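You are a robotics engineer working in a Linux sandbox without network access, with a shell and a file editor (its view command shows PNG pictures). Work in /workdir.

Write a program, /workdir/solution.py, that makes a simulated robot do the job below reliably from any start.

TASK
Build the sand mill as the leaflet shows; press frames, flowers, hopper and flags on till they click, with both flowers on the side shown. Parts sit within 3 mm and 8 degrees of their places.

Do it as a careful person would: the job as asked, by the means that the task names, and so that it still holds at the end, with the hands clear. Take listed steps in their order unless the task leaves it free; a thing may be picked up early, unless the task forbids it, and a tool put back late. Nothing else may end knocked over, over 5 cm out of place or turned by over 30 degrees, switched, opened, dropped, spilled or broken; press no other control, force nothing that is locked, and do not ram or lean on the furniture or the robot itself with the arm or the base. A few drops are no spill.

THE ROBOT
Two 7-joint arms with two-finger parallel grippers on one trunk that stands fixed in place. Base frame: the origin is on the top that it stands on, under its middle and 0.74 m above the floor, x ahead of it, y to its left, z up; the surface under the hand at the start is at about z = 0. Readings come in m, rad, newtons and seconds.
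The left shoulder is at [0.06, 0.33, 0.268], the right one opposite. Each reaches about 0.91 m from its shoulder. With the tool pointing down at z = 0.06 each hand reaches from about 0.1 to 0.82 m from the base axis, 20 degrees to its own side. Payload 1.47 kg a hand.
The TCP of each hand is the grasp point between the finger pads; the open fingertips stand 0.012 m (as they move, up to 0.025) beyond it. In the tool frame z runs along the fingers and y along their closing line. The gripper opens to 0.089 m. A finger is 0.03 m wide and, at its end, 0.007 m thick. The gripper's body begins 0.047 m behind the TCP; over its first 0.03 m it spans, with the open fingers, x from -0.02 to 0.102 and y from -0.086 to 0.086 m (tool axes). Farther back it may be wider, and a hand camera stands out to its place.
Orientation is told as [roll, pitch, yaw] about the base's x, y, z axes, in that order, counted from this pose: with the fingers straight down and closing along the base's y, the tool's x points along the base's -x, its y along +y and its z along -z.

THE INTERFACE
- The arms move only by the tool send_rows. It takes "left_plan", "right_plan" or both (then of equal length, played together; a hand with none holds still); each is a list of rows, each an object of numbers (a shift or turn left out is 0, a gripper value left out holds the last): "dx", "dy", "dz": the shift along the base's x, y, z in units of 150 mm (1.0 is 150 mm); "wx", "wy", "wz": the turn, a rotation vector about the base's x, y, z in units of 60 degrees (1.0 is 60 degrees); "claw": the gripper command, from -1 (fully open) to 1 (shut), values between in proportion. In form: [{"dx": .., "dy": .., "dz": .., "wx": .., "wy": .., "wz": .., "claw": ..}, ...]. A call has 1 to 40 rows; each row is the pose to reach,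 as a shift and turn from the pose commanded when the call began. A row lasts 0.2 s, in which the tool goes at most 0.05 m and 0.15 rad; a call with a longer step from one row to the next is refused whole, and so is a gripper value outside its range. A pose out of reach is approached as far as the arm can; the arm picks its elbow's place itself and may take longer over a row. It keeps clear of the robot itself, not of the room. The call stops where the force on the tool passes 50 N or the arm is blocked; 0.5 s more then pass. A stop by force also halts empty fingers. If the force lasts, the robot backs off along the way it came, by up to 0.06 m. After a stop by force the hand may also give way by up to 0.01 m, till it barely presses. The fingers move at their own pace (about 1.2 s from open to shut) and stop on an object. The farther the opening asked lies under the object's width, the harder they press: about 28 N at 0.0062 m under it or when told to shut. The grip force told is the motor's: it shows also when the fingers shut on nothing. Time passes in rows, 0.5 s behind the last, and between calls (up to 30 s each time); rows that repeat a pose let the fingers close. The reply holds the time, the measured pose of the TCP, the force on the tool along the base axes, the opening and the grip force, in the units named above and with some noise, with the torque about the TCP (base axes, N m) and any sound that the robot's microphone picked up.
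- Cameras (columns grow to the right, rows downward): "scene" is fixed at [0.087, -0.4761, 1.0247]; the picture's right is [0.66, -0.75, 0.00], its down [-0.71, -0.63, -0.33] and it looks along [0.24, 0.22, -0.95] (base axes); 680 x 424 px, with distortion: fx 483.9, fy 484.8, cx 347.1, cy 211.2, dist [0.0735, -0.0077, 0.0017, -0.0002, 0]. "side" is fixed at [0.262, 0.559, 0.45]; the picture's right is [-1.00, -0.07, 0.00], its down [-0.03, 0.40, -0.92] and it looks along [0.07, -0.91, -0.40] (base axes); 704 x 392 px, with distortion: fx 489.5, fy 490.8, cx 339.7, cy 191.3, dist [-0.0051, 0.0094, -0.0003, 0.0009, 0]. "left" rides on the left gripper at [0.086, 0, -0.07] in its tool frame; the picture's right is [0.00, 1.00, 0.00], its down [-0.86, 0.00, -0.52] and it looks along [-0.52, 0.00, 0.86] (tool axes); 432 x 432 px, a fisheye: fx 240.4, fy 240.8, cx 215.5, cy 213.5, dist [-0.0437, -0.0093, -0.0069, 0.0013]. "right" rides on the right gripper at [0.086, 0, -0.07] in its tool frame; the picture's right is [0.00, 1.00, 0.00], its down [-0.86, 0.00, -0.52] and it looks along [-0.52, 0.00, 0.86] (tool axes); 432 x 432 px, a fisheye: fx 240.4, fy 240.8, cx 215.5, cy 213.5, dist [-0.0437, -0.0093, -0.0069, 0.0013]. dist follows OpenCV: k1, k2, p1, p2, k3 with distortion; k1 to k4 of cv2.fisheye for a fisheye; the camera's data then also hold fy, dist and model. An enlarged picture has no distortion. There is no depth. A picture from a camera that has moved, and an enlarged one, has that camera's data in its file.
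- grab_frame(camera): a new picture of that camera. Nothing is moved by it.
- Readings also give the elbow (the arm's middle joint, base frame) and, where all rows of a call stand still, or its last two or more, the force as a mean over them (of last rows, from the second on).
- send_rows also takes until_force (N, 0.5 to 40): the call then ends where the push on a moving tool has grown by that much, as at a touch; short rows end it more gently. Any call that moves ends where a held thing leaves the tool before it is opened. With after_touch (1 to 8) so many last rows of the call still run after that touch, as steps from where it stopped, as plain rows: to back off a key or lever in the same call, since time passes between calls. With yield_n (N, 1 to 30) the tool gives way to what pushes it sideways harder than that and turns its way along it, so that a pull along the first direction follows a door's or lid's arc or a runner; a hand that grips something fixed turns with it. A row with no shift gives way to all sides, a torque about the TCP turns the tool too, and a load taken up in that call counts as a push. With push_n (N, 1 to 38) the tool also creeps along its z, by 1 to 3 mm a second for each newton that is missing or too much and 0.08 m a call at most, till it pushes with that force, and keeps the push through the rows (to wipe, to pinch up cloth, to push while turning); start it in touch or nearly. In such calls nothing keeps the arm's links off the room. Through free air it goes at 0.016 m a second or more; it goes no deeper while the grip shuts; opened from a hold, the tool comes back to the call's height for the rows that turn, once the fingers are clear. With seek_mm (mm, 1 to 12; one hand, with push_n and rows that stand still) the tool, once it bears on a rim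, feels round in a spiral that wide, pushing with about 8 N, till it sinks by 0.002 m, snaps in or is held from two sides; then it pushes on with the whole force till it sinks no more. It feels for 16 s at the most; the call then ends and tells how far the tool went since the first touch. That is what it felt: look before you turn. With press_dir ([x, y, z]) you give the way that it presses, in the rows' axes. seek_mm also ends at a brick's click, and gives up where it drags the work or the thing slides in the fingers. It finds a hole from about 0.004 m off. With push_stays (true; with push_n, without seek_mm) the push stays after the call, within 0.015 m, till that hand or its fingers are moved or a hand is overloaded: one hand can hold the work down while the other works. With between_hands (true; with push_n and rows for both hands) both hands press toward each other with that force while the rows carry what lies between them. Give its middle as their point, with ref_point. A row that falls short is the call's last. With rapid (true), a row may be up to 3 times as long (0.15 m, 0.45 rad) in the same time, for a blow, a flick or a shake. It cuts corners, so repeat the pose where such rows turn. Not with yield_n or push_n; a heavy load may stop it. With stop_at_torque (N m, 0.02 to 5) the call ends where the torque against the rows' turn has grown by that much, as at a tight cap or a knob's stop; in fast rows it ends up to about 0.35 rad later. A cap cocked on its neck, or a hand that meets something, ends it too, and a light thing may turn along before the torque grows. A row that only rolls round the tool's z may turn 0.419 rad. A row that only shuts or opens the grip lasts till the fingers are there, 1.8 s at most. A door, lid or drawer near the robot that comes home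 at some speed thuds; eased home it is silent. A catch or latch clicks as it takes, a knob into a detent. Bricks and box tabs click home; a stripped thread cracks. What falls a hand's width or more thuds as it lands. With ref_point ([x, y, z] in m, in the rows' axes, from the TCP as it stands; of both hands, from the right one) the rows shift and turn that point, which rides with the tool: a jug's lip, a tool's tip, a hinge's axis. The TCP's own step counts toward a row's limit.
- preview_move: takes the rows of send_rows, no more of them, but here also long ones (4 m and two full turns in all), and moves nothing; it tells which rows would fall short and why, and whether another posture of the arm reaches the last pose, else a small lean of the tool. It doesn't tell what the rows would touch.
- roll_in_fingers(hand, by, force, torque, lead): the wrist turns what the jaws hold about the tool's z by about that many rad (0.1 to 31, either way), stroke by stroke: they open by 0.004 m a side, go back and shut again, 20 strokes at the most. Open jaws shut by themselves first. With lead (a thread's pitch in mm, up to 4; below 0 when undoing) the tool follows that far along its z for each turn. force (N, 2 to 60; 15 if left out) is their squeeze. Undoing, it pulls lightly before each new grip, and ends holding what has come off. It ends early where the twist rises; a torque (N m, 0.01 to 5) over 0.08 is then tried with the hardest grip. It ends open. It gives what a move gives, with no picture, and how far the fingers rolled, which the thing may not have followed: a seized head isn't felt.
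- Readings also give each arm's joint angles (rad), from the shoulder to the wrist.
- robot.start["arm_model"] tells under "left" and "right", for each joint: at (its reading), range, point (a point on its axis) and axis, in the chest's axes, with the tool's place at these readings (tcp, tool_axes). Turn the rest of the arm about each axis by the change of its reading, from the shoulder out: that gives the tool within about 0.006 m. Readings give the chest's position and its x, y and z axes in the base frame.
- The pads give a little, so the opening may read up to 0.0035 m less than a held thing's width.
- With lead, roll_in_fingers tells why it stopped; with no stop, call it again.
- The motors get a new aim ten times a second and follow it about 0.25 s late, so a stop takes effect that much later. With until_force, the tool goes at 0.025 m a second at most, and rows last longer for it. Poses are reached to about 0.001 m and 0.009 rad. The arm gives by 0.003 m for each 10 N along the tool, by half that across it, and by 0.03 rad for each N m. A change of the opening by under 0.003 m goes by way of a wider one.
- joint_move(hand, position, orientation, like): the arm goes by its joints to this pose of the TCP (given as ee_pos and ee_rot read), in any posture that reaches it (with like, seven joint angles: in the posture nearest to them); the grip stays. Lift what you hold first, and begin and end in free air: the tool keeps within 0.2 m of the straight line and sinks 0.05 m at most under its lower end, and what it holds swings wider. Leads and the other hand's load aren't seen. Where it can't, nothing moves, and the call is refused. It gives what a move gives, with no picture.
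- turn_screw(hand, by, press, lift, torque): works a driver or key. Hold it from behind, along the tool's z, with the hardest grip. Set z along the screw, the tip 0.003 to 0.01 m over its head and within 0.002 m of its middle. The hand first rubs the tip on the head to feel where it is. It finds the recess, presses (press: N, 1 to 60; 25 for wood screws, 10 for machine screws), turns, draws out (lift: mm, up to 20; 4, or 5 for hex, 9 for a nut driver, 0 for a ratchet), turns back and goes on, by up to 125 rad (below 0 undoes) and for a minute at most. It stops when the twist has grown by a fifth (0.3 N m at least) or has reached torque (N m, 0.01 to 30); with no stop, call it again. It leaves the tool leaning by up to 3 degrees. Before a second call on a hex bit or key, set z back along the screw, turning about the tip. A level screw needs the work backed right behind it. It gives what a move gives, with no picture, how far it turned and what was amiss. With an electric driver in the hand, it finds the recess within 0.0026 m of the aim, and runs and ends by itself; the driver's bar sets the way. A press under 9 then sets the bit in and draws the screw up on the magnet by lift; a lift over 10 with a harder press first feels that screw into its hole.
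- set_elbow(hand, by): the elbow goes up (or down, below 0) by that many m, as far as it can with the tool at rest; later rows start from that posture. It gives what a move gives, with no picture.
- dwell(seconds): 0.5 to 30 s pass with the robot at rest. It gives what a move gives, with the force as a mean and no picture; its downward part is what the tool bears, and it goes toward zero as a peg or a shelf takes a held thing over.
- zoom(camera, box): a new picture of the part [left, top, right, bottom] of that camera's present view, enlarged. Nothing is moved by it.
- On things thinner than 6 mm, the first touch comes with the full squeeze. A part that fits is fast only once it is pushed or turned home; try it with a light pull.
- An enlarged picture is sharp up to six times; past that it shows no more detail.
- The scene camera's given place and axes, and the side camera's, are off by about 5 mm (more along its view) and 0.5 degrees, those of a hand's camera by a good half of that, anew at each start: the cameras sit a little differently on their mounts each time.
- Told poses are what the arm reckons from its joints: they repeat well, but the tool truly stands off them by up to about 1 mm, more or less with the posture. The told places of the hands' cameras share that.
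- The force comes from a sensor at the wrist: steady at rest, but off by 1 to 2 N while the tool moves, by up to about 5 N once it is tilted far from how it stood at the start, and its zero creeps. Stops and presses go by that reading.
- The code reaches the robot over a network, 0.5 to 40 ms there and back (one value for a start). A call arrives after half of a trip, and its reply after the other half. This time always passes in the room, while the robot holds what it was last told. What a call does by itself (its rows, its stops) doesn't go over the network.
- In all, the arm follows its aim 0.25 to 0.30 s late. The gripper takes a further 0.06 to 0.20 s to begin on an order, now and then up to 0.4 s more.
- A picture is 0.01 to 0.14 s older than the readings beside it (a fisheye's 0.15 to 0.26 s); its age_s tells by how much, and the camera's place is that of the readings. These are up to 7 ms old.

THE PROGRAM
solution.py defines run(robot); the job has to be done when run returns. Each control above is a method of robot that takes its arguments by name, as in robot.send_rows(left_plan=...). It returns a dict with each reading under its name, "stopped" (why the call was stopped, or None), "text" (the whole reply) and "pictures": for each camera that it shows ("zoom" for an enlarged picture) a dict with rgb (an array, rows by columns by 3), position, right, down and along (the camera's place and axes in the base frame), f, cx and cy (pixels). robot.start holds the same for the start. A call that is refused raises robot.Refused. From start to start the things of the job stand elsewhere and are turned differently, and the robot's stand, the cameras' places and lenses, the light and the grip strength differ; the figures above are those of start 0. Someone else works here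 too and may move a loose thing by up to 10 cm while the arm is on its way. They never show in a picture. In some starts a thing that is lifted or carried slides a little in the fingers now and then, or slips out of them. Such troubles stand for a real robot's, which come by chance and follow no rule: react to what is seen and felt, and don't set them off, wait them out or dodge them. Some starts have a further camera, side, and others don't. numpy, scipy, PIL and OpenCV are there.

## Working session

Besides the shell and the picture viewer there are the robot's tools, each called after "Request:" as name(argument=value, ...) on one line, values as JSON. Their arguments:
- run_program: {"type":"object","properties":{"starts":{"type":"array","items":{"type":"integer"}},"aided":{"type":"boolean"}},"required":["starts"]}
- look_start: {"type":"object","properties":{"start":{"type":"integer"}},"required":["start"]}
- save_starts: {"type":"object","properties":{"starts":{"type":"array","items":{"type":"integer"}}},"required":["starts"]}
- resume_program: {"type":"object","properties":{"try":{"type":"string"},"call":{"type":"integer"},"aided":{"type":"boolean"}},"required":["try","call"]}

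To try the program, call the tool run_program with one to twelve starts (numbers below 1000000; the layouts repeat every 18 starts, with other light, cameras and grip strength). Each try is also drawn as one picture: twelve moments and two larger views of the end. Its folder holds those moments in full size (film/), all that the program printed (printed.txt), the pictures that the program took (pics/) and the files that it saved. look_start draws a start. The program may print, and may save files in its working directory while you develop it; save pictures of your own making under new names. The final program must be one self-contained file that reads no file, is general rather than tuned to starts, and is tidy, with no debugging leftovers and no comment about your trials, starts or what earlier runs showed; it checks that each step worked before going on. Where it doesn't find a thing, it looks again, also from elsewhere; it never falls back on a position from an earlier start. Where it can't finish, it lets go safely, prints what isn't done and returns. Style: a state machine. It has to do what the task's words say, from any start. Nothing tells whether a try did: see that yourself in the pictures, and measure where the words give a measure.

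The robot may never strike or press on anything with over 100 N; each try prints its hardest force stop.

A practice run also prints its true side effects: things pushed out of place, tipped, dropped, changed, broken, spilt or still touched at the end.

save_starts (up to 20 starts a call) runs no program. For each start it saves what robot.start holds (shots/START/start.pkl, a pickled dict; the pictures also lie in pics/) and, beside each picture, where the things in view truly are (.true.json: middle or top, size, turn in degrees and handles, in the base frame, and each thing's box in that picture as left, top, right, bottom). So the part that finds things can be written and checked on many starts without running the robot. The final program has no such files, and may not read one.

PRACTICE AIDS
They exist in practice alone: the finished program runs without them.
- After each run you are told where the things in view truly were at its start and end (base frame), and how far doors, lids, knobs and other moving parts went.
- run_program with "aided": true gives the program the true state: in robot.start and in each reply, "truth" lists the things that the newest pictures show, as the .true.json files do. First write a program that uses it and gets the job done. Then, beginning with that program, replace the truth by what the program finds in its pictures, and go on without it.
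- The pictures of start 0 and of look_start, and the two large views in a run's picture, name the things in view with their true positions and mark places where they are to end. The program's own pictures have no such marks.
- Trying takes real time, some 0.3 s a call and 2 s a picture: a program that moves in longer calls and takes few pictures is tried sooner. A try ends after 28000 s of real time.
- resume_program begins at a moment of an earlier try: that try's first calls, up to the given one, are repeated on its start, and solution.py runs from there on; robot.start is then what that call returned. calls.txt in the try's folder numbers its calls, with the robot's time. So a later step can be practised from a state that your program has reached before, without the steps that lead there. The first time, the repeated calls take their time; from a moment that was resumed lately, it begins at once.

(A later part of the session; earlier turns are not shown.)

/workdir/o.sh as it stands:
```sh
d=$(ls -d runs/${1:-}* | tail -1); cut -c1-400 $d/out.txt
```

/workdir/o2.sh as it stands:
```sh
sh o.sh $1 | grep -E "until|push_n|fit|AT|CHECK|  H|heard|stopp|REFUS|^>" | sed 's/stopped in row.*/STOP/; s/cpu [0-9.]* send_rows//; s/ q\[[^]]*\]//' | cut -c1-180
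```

Request:
resume_program(try="011_start11", call=157, aided=true)

```text
start 11: the program ran to its end; ended at 210 s after 16 calls; force stops 0; side effects: mill floor is still touched; mill lower is still touched; mill wheel big is still touched; picture: runs/012_start11/film.png
truly, at the start (base frame, m): green mill base middle [0.315, -0.055, 0.014], turned -87.0 degrees; white mill floor middle [0.184, -0.161, 0.008], turned -100.0 degrees; purple mill roof middle [0.357, -0.218, 0.008], turned -6.0 degrees; yellow mill wheel middle [0.291, 0.095, 0.031], turned -175.0 degrees; orange mill wheel middle [0.215, 0.213, 0.023], turned -160.0 degrees; red toy spade middle [0.39, -0.362, 0.053], turned -90.0 degrees; blue toy rake middle [0.39, -0.428, 0.048], turned -90.0 degrees; white sieve middle [0.436, -0.135, 0.014], turned -66.0 degrees; tall blue frame middle [0.395, 0.24, 0.055], turned -90.0 degrees; short teal frame middle [0.395, 0.19, 0.046], turned -90.0 degrees; tall blue frame middle [0.395, 0.14, 0.055], turned -90.0 degrees; short teal frame middle [0.395, 0.09, 0.046], turned -90.0 degrees; pink flower middle [0.31, -0.366, 0.03], turned -105.0 degrees; yellow flag middle [0.488, -0.081, 0.004], turned -30.0 degrees; pink flower middle [0.27, -0.428, 0.03], turned -90.0 degrees; yellow flag middle [0.3, -0.254, 0.004], turned 38.0 degrees
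truly, at the end (base frame, m): green mill base middle [0.311, -0.056, 0.014], turned -88.0 degrees; white mill floor middle [0.315, 0.296, 0.21], turned -87.0 degrees; purple mill roof middle [0.357, -0.218, 0.008], turned -6.0 degrees; yellow mill wheel middle [0.311, -0.063, 0.063], turned 155.0 degrees; orange mill wheel middle [0.215, 0.213, 0.023], turned -160.0 degrees; red toy spade middle [0.39, -0.362, 0.053], turned -90.0 degrees; blue toy rake middle [0.39, -0.428, 0.048], turned -90.0 degrees; white sieve middle [0.436, -0.135, 0.014], turned -66.0 degrees; tall blue frame middle [0.31, -0.027, 0.055], turned -87.0 degrees; short teal frame middle [0.395, 0.19, 0.046], turned -90.0 degrees; tall blue frame middle [0.313, -0.086, 0.055], turned -87.0 degrees; short teal frame middle [0.395, 0.09, 0.046], turned -90.0 degrees; pink flower middle [0.31, -0.366, 0.03], turned -105.0 degrees; yellow flag middle [0.488, -0.081, 0.004], turned -30.0 degrees; pink flower middle [0.27, -0.428, 0.03], turned -90.0 degrees; yellow flag middle [0.3, -0.254, 0.004], turned 38.0 degrees
```

```bash
cd /workdir; sh o2.sh
```

```text
> seated [-0.19, -0.44, 0.32] [-0.67, 0.1, 0.16]
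> [('green mill base', [0.315, -0.055, 0.014]), ('white mill floor', [0.315, -0.054, 0.104]), ('tall blue frame', [0.314, -0.025, 0.055]), ('tall blue frame', [0.317, -0.085, 0.055
> floor up [-0.32, -0.36, -0.35] [-0.73, 0.1, 0.19]
> [('green mill base', [0.315, -0.055, 0.014]), ('white mill floor', [0.315, -0.054, 0.11]), ('tall blue frame', [0.314, -0.025, 0.055]), ('tall blue frame', [0.317, -0.085, 0.055]
   #12 t=201.0  right  (319.0 -83.5 110.0 | -0.5 0.3 -177.0) F[1.3, 0.8, 6.5] M[0.07, -0.15, -0.03] w25.3/0 heard: snap
> frame up [-0.02, -0.49, -0.23] [0.34, 0.24, 0.82]
> [('green mill base', [0.311, -0.056, 0.014]), ('white mill floor', [0.315, 0.296, 0.21]), ('tall blue frame', [0.31, -0.027, 0.055]), ('tall blue frame', [0.313, -0.086, 0.055])]
```

```bash
cd /workdir && ls -la . src x runs && wc -l src/*.py
```

```text
.:
total 12256
drwxr-xr-x  8 agent agent    4096 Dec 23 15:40 .
drwxr-xr-x 22 root  root     4096 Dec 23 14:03 ..
-rw-r--r--  1 agent agent 1674450 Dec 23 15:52 a.png
-rw-r--r--  1 agent agent 1516556 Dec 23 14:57 b.png
-rw-r--r--  1 agent agent     492 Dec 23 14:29 lg.py
-rw-r--r--  1 agent agent 3598072 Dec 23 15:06 m0.png
-rw-r--r--  1 agent agent 3194789 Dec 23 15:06 m1.png
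-rw-r--r--  1 agent agent 2448209 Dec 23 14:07 m2.png
-rw-r--r--  1 agent agent     702 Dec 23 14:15 mont.py
-rw-r--r--  1 agent agent      58 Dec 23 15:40 o.sh
-rw-r--r--  1 agent agent     165 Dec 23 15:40 o2.sh
-rw-r--r--  1 agent agent       0 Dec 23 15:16 out.txt
drwxr-xr-x  2 agent agent    4096 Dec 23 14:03 pics
drwxr-xr-x 13 agent agent    4096 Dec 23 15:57 runs
drwxr-xr-x 20 agent agent    4096 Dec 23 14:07 shots
-rw-r--r--  1 agent agent   46210 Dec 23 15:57 solution.py
drwxr-xr-x  2 agent agent    4096 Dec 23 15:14 src
drwxr-xr-x  3 agent agent    4096 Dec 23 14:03 start0
-rw-r--r--  1 agent agent     725 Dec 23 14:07 t0.py
-rw-r--r--  1 agent agent     571 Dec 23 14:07 t1.py
drwxr-xr-x  2 agent agent    4096 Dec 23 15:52 x

runs:
total 52
drwxr-xr-x 13 agent agent 4096 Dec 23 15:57 .
drwxr-xr-x  8 agent agent 4096 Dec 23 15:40 ..
drwxr-xr-x  4 agent agent 4096 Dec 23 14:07 002_start0
drwxr-xr-x  4 agent agent 4096 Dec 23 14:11 003_start0
drwxr-xr-x  4 agent agent 4096 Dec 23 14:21 004_start0
drwxr-xr-x  4 agent agent 4096 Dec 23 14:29 005_start0
drwxr-xr-x  4 agent agent 4096 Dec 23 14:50 006_start0
drwxr-xr-x  4 agent agent 4096 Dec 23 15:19 007_start11
drwxr-xr-x  3 agent agent 4096 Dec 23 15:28 008_start11
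drwxr-xr-x  4 agent agent 4096 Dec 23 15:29 009_start11
drwxr-xr-x  4 agent agent 4096 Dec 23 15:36 010_start13
drwxr-xr-x  4 agent agent 4096 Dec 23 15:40 011_start11
drwxr-xr-x  4 agent agent 4096 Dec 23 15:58 012_start11

src:
total 56
drwxr-xr-x 2 agent agent  4096 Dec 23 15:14 .
drwxr-xr-x 8 agent agent  4096 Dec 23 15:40 ..
-rw-r--r-- 1 agent agent  2312 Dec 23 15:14 a_geom.py
-rw-r--r-- 1 agent agent  3933 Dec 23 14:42 b_mesh.py
-rw-r--r-- 1 agent agent  5334 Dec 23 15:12 c_parts.py
-rw-r--r-- 1 agent agent 11360 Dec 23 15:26 d_view.py
-rw-r--r-- 1 agent agent  8882 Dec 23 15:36 e_arm.py
-rw-r--r-- 1 agent agent  6007 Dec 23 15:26 f_hand.py

x:
total 120
drwxr-xr-x 2 agent agent 4096 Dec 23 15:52 .
drwxr-xr-x 8 agent agent 4096 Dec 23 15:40 ..
-rw-r--r-- 1 agent agent  305 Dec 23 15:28 armmodel.py
-rw-r--r-- 1 agent agent  196 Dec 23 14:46 cal0.pkl
-rw-r--r-- 1 agent agent 2224 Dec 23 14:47 col.py
-rw-r--r-- 1 agent agent 5412 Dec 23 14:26 core0.py
-rw-r--r-- 1 agent agent 2447 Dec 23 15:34 dev.py
-rw-r--r-- 1 agent agent  673 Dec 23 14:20 e1.py
-rw-r--r-- 1 agent agent 2584 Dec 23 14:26 e2.py
-rw-r--r-- 1 agent agent 2009 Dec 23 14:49 e3.py
-rw-r--r-- 1 agent agent 1956 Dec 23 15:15 e4.py
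-rw-r--r-- 1 agent agent 1927 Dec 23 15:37 e5.py
-rw-r--r-- 1 agent agent  925 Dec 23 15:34 e6.py
-rw-r--r-- 1 agent agent  842 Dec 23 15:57 e7.py
-rw-r--r-- 1 agent agent 1979 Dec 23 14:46 g1.py
-rw-r--r-- 1 agent agent  870 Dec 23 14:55 g2.py
-rw-r--r-- 1 agent agent  736 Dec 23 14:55 g3.py
-rw-r--r-- 1 agent agent 2855 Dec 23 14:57 g4.py
-rw-r--r-- 1 agent agent 4920 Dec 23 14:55 geo.py
-rw-r--r-- 1 agent agent 4765 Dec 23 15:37 man.py
-rw-r--r-- 1 agent agent  220 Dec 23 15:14 mk.sh
-rw-r--r-- 1 agent agent 4071 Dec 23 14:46 models0.py
-rw-r--r-- 1 agent agent 1112 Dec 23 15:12 ov.py
-rw-r--r-- 1 agent agent  537 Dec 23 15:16 t4.py
-rw-r--r-- 1 agent agent  988 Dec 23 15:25 t5.py
-rw-r--r-- 1 agent agent  930 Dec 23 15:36 t6.py
-rw-r--r-- 1 agent agent 3031 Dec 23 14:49 vis0.py
   94 src/a_geom.py
   93 src/b_mesh.py
  113 src/c_parts.py
  235 src/d_view.py
  164 src/e_arm.py
  139 src/f_hand.py
  838 total
```

```bash
cd /workdir && cat src/a_geom.py src/b_mesh.py src/c_parts.py
```

```text
import copy
import itertools
import math
import re
from dataclasses import dataclass, field

import cv2
import numpy as np
from scipy import ndimage
from scipy.spatial import Delaunay, cKDTree
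from scipy.spatial.transform import Rotation

# ---------------------------------------------------------------------------
# Poses: 4 x 4 matrices, metres and radians
# ---------------------------------------------------------------------------

MM = 0.001
DEG = math.pi / 180
EX, EY, EZ = np.eye(3)
TOOL_DOWN = np.diag([-1.0, 1.0, -1.0, 1.0])


def norm(v):
    return float(np.linalg.norm(v))


def unit(v):
    v = np.asarray(v, float)
    return v / (np.linalg.norm(v, axis=-1, keepdims=True) + 1e-15)


def pose(place=(0, 0, 0), axes=None):
    T = np.eye(4)
    T[:3, 3] = place
    if axes is not None:
        T[:3, :3] = axes
    return T


def shift(x=0.0, y=0.0, z=0.0):
    return pose((x, y, z))


def turn(vector, about=(0, 0, 0)):
    """The turn by a rotation vector about a point."""
    R = cv2.Rodrigues(np.asarray(vector, float))[0]
    return pose(about - R @ about, R)


def inv(T):
    return pose(-T[:3, :3].T @ T[:3, 3], T[:3, :3].T)


def apply(T, points):
    return np.asarray(points) @ T[:3, :3].T + T[:3, 3]


def rotvec(T):
    return Rotation.from_matrix(T[..., :3, :3]).as_rotvec()


def gap(A, B):
    """Shift and rotation vector that lead from pose A to pose B."""
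    return B[:3, 3] - A[:3, 3], rotvec(B[:3, :3] @ A[:3, :3].T)


def moved(T, by=(0, 0, 0), vector=(0, 0, 0)):
    """T shifted, and turned about its own origin, in the outer axes."""
    return pose(T[:3, 3] + by, turn(vector)[:3, :3] @ T[:3, :3])


def line(A, B, step, angle):
    """Even steps from pose A (left out) to pose B."""
    by, vector = gap(A, B)
    n = max(1, math.ceil(max(norm(by) / step, norm(vector) / angle)))
    return [moved(A, by * i / n, vector * i / n) for i in range(1, n + 1)]


def swing(a, b):
    """The shortest rotation vector that takes direction a to direction b."""
    axis = np.cross(a, b)
    if norm(axis) < 1e-9:
        axis = 1e-9 * unit(np.cross(a, EX if abs(a[0]) < 0.9 else EY))
    return unit(axis) * math.atan2(norm(axis), np.dot(a, b))


def heading(v):
    return math.atan2(v[1], v[0])


def wrap(angle):
    return (angle + math.pi) % (2 * math.pi) - math.pi


# ---------------------------------------------------------------------------
# Meshes: triangles that hide things, and edges that pictures are matched to
# ---------------------------------------------------------------------------

@dataclass
class Mesh:
    triangles: np.ndarray   # n x 3 corners
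    edges: np.ndarray       # n x (two ends, the normals of the two faces)

    def __add__(self, other):
        return Mesh(np.concatenate([self.triangles, other.triangles]),
                    np.concatenate([self.edges, other.edges]))

    def at(self, T):
        ends, normals = apply(T, self.edges[:, :2]), self.edges[:, 2:] @ T[:3, :3].T
        return Mesh(apply(T, self.triangles), np.concatenate([ends, normals], 1))

    def copies(self, xs, ys=(0,)):
        return sum((self.at(shift(x, y)) for x in xs for y in ys), NOTHING)


NOTHING = Mesh(np.zeros((0, 3, 3)), np.zeros((0, 4, 3)))


def circle(r, n=24):
    a = np.arange(n) * 2 * math.pi / n
    return r * np.c_[np.cos(a), np.sin(a)]


def oblong(x, y, r=0.0):
    """Outline with half sides x and y and corners of radius r."""
    arcs = np.linspace(0, math.pi / 2, 6) if r else [0]
    return np.array([[sx * (x - r) + r * math.cos(a + k * math.pi / 2),
                      sy * (y - r) + r * math.sin(a + k * math.pi / 2)]
                     for k, (sx, sy) in enumerate([(1, 1), (-1, 1), (-1, -1), (1, -1)]) for a in arcs])


def mirrored(half):
    return np.array(list(half) + [(-x, y) for x, y in reversed(half)], float)


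def loft(levels):
    """The solid through outlines (counter-clockwise), each given with its height."""
    rings = np.array([np.c_[outline, np.full(len(outline), z)] for outline, z in levels])
    ahead = np.roll(rings, -1, 1)
    faces = unit(np.cross(ahead[1:] - rings[:-1], rings[1:] - ahead[:-1]))
    flat = np.broadcast_to(EZ, rings[:1].shape)
    around = np.stack([rings, ahead, np.concatenate([-flat, faces]), np.concatenate([faces, flat])], 2)
    along = np.stack([rings[:-1], rings[1:], np.roll(faces, 1, 1), faces], 2)
    triangles = [np.stack([rings[:-1], ahead[:-1], ahead[1:]], 2).reshape(-1, 3, 3),
                 np.stack([rings[:-1], ahead[1:], rings[1:]], 2).reshape(-1, 3, 3)]
    for ring, order in ((rings[0], -1), (rings[-1], 1)):
        outline = ring[:, :2].astype(np.float32)
        triangles += [t[None, ::order] for t in ring[Delaunay(outline).simplices]
                      if cv2.pointPolygonTest(outline, tuple(t.mean(0)[:2]), False) > 0]
    return Mesh(np.concatenate(triangles), np.concatenate([around.reshape(-1, 4, 3), along.reshape(-1, 4, 3)]))


def prism(outline, low, high):
    return loft([(outline, low), (outline, high)])


def lathe(*profile, n=20):
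    return loft([(circle(r, n), z) for r, z in profile])


def slab(outline, half):
    """A plate that stands in the xz plane."""
    return prism(np.asarray(outline, float), -half, half).at(turn(EX * 90 * DEG))


def hole(outline, z, facing=1):
    """The rim of a hole in a level face."""
    ring = np.c_[outline, np.full(len(outline), z)]
    normal = np.broadcast_to(facing * EZ, ring.shape)
    return Mesh(NOTHING.triangles, np.stack([ring, np.roll(ring, -1, 0), normal, 0 * normal], 1))


def hidden(points, eye, triangles, slack=0.6 * MM):
    """Which of the points lie behind a triangle as seen from the eye."""
    a, b, c = np.moveaxis(triangles - eye, 1, 0)
    sides = np.stack([np.cross(b, a), np.cross(c, b), np.cross(a, c)])
    volume = (sides[0] * c).sum(1)
    sides, volume = sides[:, volume > 1e-13].astype(np.float32), volume[volume > 1e-13].astype(np.float32)
    rays = points - eye
    rays = (rays - slack * unit(rays)).astype(np.float32)
    out = np.zeros(len(points), bool)
    for i in range(0, len(points), 256):
        u, v, w = (rays[i:i + 256] @ side.T for side in sides)
        out[i:i + 256] = ((np.minimum(np.minimum(u, v), w) >= 0) & (u + v + w > volume)).any(1)
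    return out


# ---------------------------------------------------------------------------
# The kit's parts, drawn in millimetres. Each part's origin is where it seats.
# ---------------------------------------------------------------------------

def in_metres(mesh):
    return Mesh(mesh.triangles * MM, mesh.edges * np.array([MM, MM, 1, 1])[:, None])


def base_mesh():
    wall = [(1.1, 0), (0, 10.5), (0.45, 11.55), (1.5, 12), (2.55, 11.55), (3, 10.5), (3.3, 5.5), (3.9, 4.4), (5, 4)]
    tray = loft([(oblong(80 - d, 57.5 - d, 12 - d), z) for d, z in wall])
    slot = prism(oblong(9, 30), 4, 16) + hole(oblong(4.45, 20.45), 16)
    socket = prism(circle(9), 4, 28) + hole(circle(4.3), 28)
    return tray + slot.copies((-30, 30)) + socket.copies((-62, 62), (40,))


def frame_mesh(tenon, notch, top):
    outline = mirrored([(tenon, -10), (tenon, 0), (27.8, 0), (23.8, notch), (27.8, top),
                        (12, top), (3.8, notch + 11.5), (3.8, notch)])
    peg = lathe((2.95, top), (2.95, top + 5.6), (1.8, top + 7.2), n=12)
    return slab(outline, 3.85) + peg.copies((-21, 21))


def wheel_mesh(r):
    discs = prism(circle(r, 32), -19, -17) + prism(circle(r, 32), 17, 19)
    paddles = Mesh(prism(circle(r - 2, 8), -17, 17).triangles, NOTHING.edges)
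    short_end = lathe((2, -36), (3, -34.5), (3, -25), (6.5, -25), (6.5, -19), n=16)
    long_end = lathe((6.5, 19), (6.5, 25), (3, 25), (3, 45.5), (2, 47), n=16)
    return discs + paddles + short_end + long_end


def plate_mesh(collar, bore, opening, opening_x):
    mesh = prism(oblong(50, 29), 0, 12) + prism(circle(collar), 12, 16)
    for z, collar_z, facing in ((12, 16, 1), (0, 0, -1)):
        mesh += hole(circle(bore), collar_z, facing) + hole(opening, z, facing).copies((-opening_x, opening_x))
        mesh += hole(circle(3.65, 12), z, facing).copies((-30, 30), (-21, 21))
    return mesh


def flower_mesh():
    petal = np.linspace(-90 * DEG, 90 * DEG, 9)[:-1]
    outline = np.array([[12.75 * math.cos(b) + 7.3 * math.cos(a + b), 12.75 * math.sin(b) + 7.3 * math.sin(a + b)]
                        for b in np.arange(6) * 60 * DEG for a in petal])
    return prism(circle(7.4), 0, 9) + prism(outline, 9, 14) + prism(circle(9), 14, 15) + hole(circle(6), 15)


def hopper_mesh():
    return lathe((6.8, 0), (7.8, 1.5), (7.8, 9), (13.4, 9), (29.1, 31.2), (29.1, 47), (26.6, 47),
                 (26.6, 35.2), (20.5, 35.2), (4.5, 9), n=32)


def sieve_mesh():
    return prism(circle(25, 32), 0, 3.5) + lathe((6.5, 3.5), (6.5, 26), (5.1, 28), n=16)


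def flag_mesh():
    pole = lathe((2, -9), (3, -7.5), (3, 0), (5.6, 0), (5.6, 3), (3.4, 3), (3.4, 72), n=16)
    return pole + slab([(2, 48.5), (25, 58.5), (2, 68.5)], 0.7).at(turn(EZ * 90 * DEG))


def spade_mesh():
    blade = slab(mirrored([(7.8, 58.8), (14.5, 64), (14.5, 87.5), (6, 98)]), 1.9)
    return lathe((2.8, 0), (3.8, 1.5), (3.8, 58.8), n=16) + blade


def rake_mesh():
    head = prism(oblong(15.9, 1.9), 59.7, 70.2) + prism(oblong(1.8, 1.9), 70.2, 88).copies(np.linspace(-14, 14, 4))
    return lathe((2.8, 0), (3.8, 1.5), (3.8, 59.7), n=16) + head


def spread(points, size):
    """Indices of the points thinned to one for each cube of that size."""
    return np.unique(np.round(points / size).astype(int), axis=0, return_index=True)[1]


class Kind:
    """One kind of part: its colour, its shape and the turns about z that leave it alike (0: any)."""

    def __init__(self, name, colour, mesh, folds, count=1):
        self.name, self.colour, self.folds, self.count = name, colour, folds, count
        self.mesh = in_metres(mesh)
        edges = self.mesh.edges
        pieces = np.maximum(1, np.round(np.linalg.norm(edges[:, 1] - edges[:, 0], axis=1) / (1.8 * MM))).astype(int)
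        share = np.concatenate([(np.arange(n) + 0.5) / n for n in pieces])[:, None]
        edges = np.repeat(edges, pieces, 0)
        self.edge_points = edges[:, 0] * (1 - share) + edges[:, 1] * share
        self.edge_ways = np.concatenate([unit(edges[:, 1:2] - edges[:, :1]), edges[:, 2:]], 1)
        skin = []
        for corners in self.mesh.triangles:
            n = math.ceil(np.linalg.norm(corners - np.roll(corners, 1, 0), axis=1).max() / (2 * MM))
            i, j = np.triu_indices(n + 1)
            skin.append(np.c_[i, j - i, n - j] / n @ corners)
        skin = np.concatenate([self.mesh.triangles.reshape(-1, 3)] + skin)
        self.skin = skin[spread(skin, 3 * MM)]
        self.middle = (skin.min(0) + skin.max(0)) / 2
        self.radius = float(np.linalg.norm(skin - self.middle, axis=1).max())


BASE = Kind("base", "green", base_mesh(), 1)
TALL_FRAME = Kind("blue frame", "blue", frame_mesh(19.8, 36.6, 79.8), 2, count=2)
SHORT_FRAME = Kind("teal frame", "teal", frame_mesh(10.8, 27.8, 61.8), 2, count=2)
BIG_WHEEL = Kind("yellow wheel", "yellow", wheel_mesh(32), 0)
SMALL_WHEEL = Kind("orange wheel", "orange", wheel_mesh(24), 0)
FLOOR = Kind("floor", "white", plate_mesh(16, 13, oblong(4.5, 11.5), 30), 2)
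ROOF = Kind("roof", "purple", plate_mesh(12, 8.6, circle(3.5, 12), 42), 2)
FLOWER = Kind("flower", "pink", flower_mesh(), 6, count=2)
HOPPER = Kind("hopper", "red", hopper_mesh(), 0)
SIEVE = Kind("sieve", "white", sieve_mesh(), 0)
FLAG = Kind("flag", "yellow", flag_mesh(), 1, count=2)
SPADE = Kind("spade", "red", spade_mesh(), 2)
RAKE = Kind("rake", "blue", rake_mesh(), 2)
```

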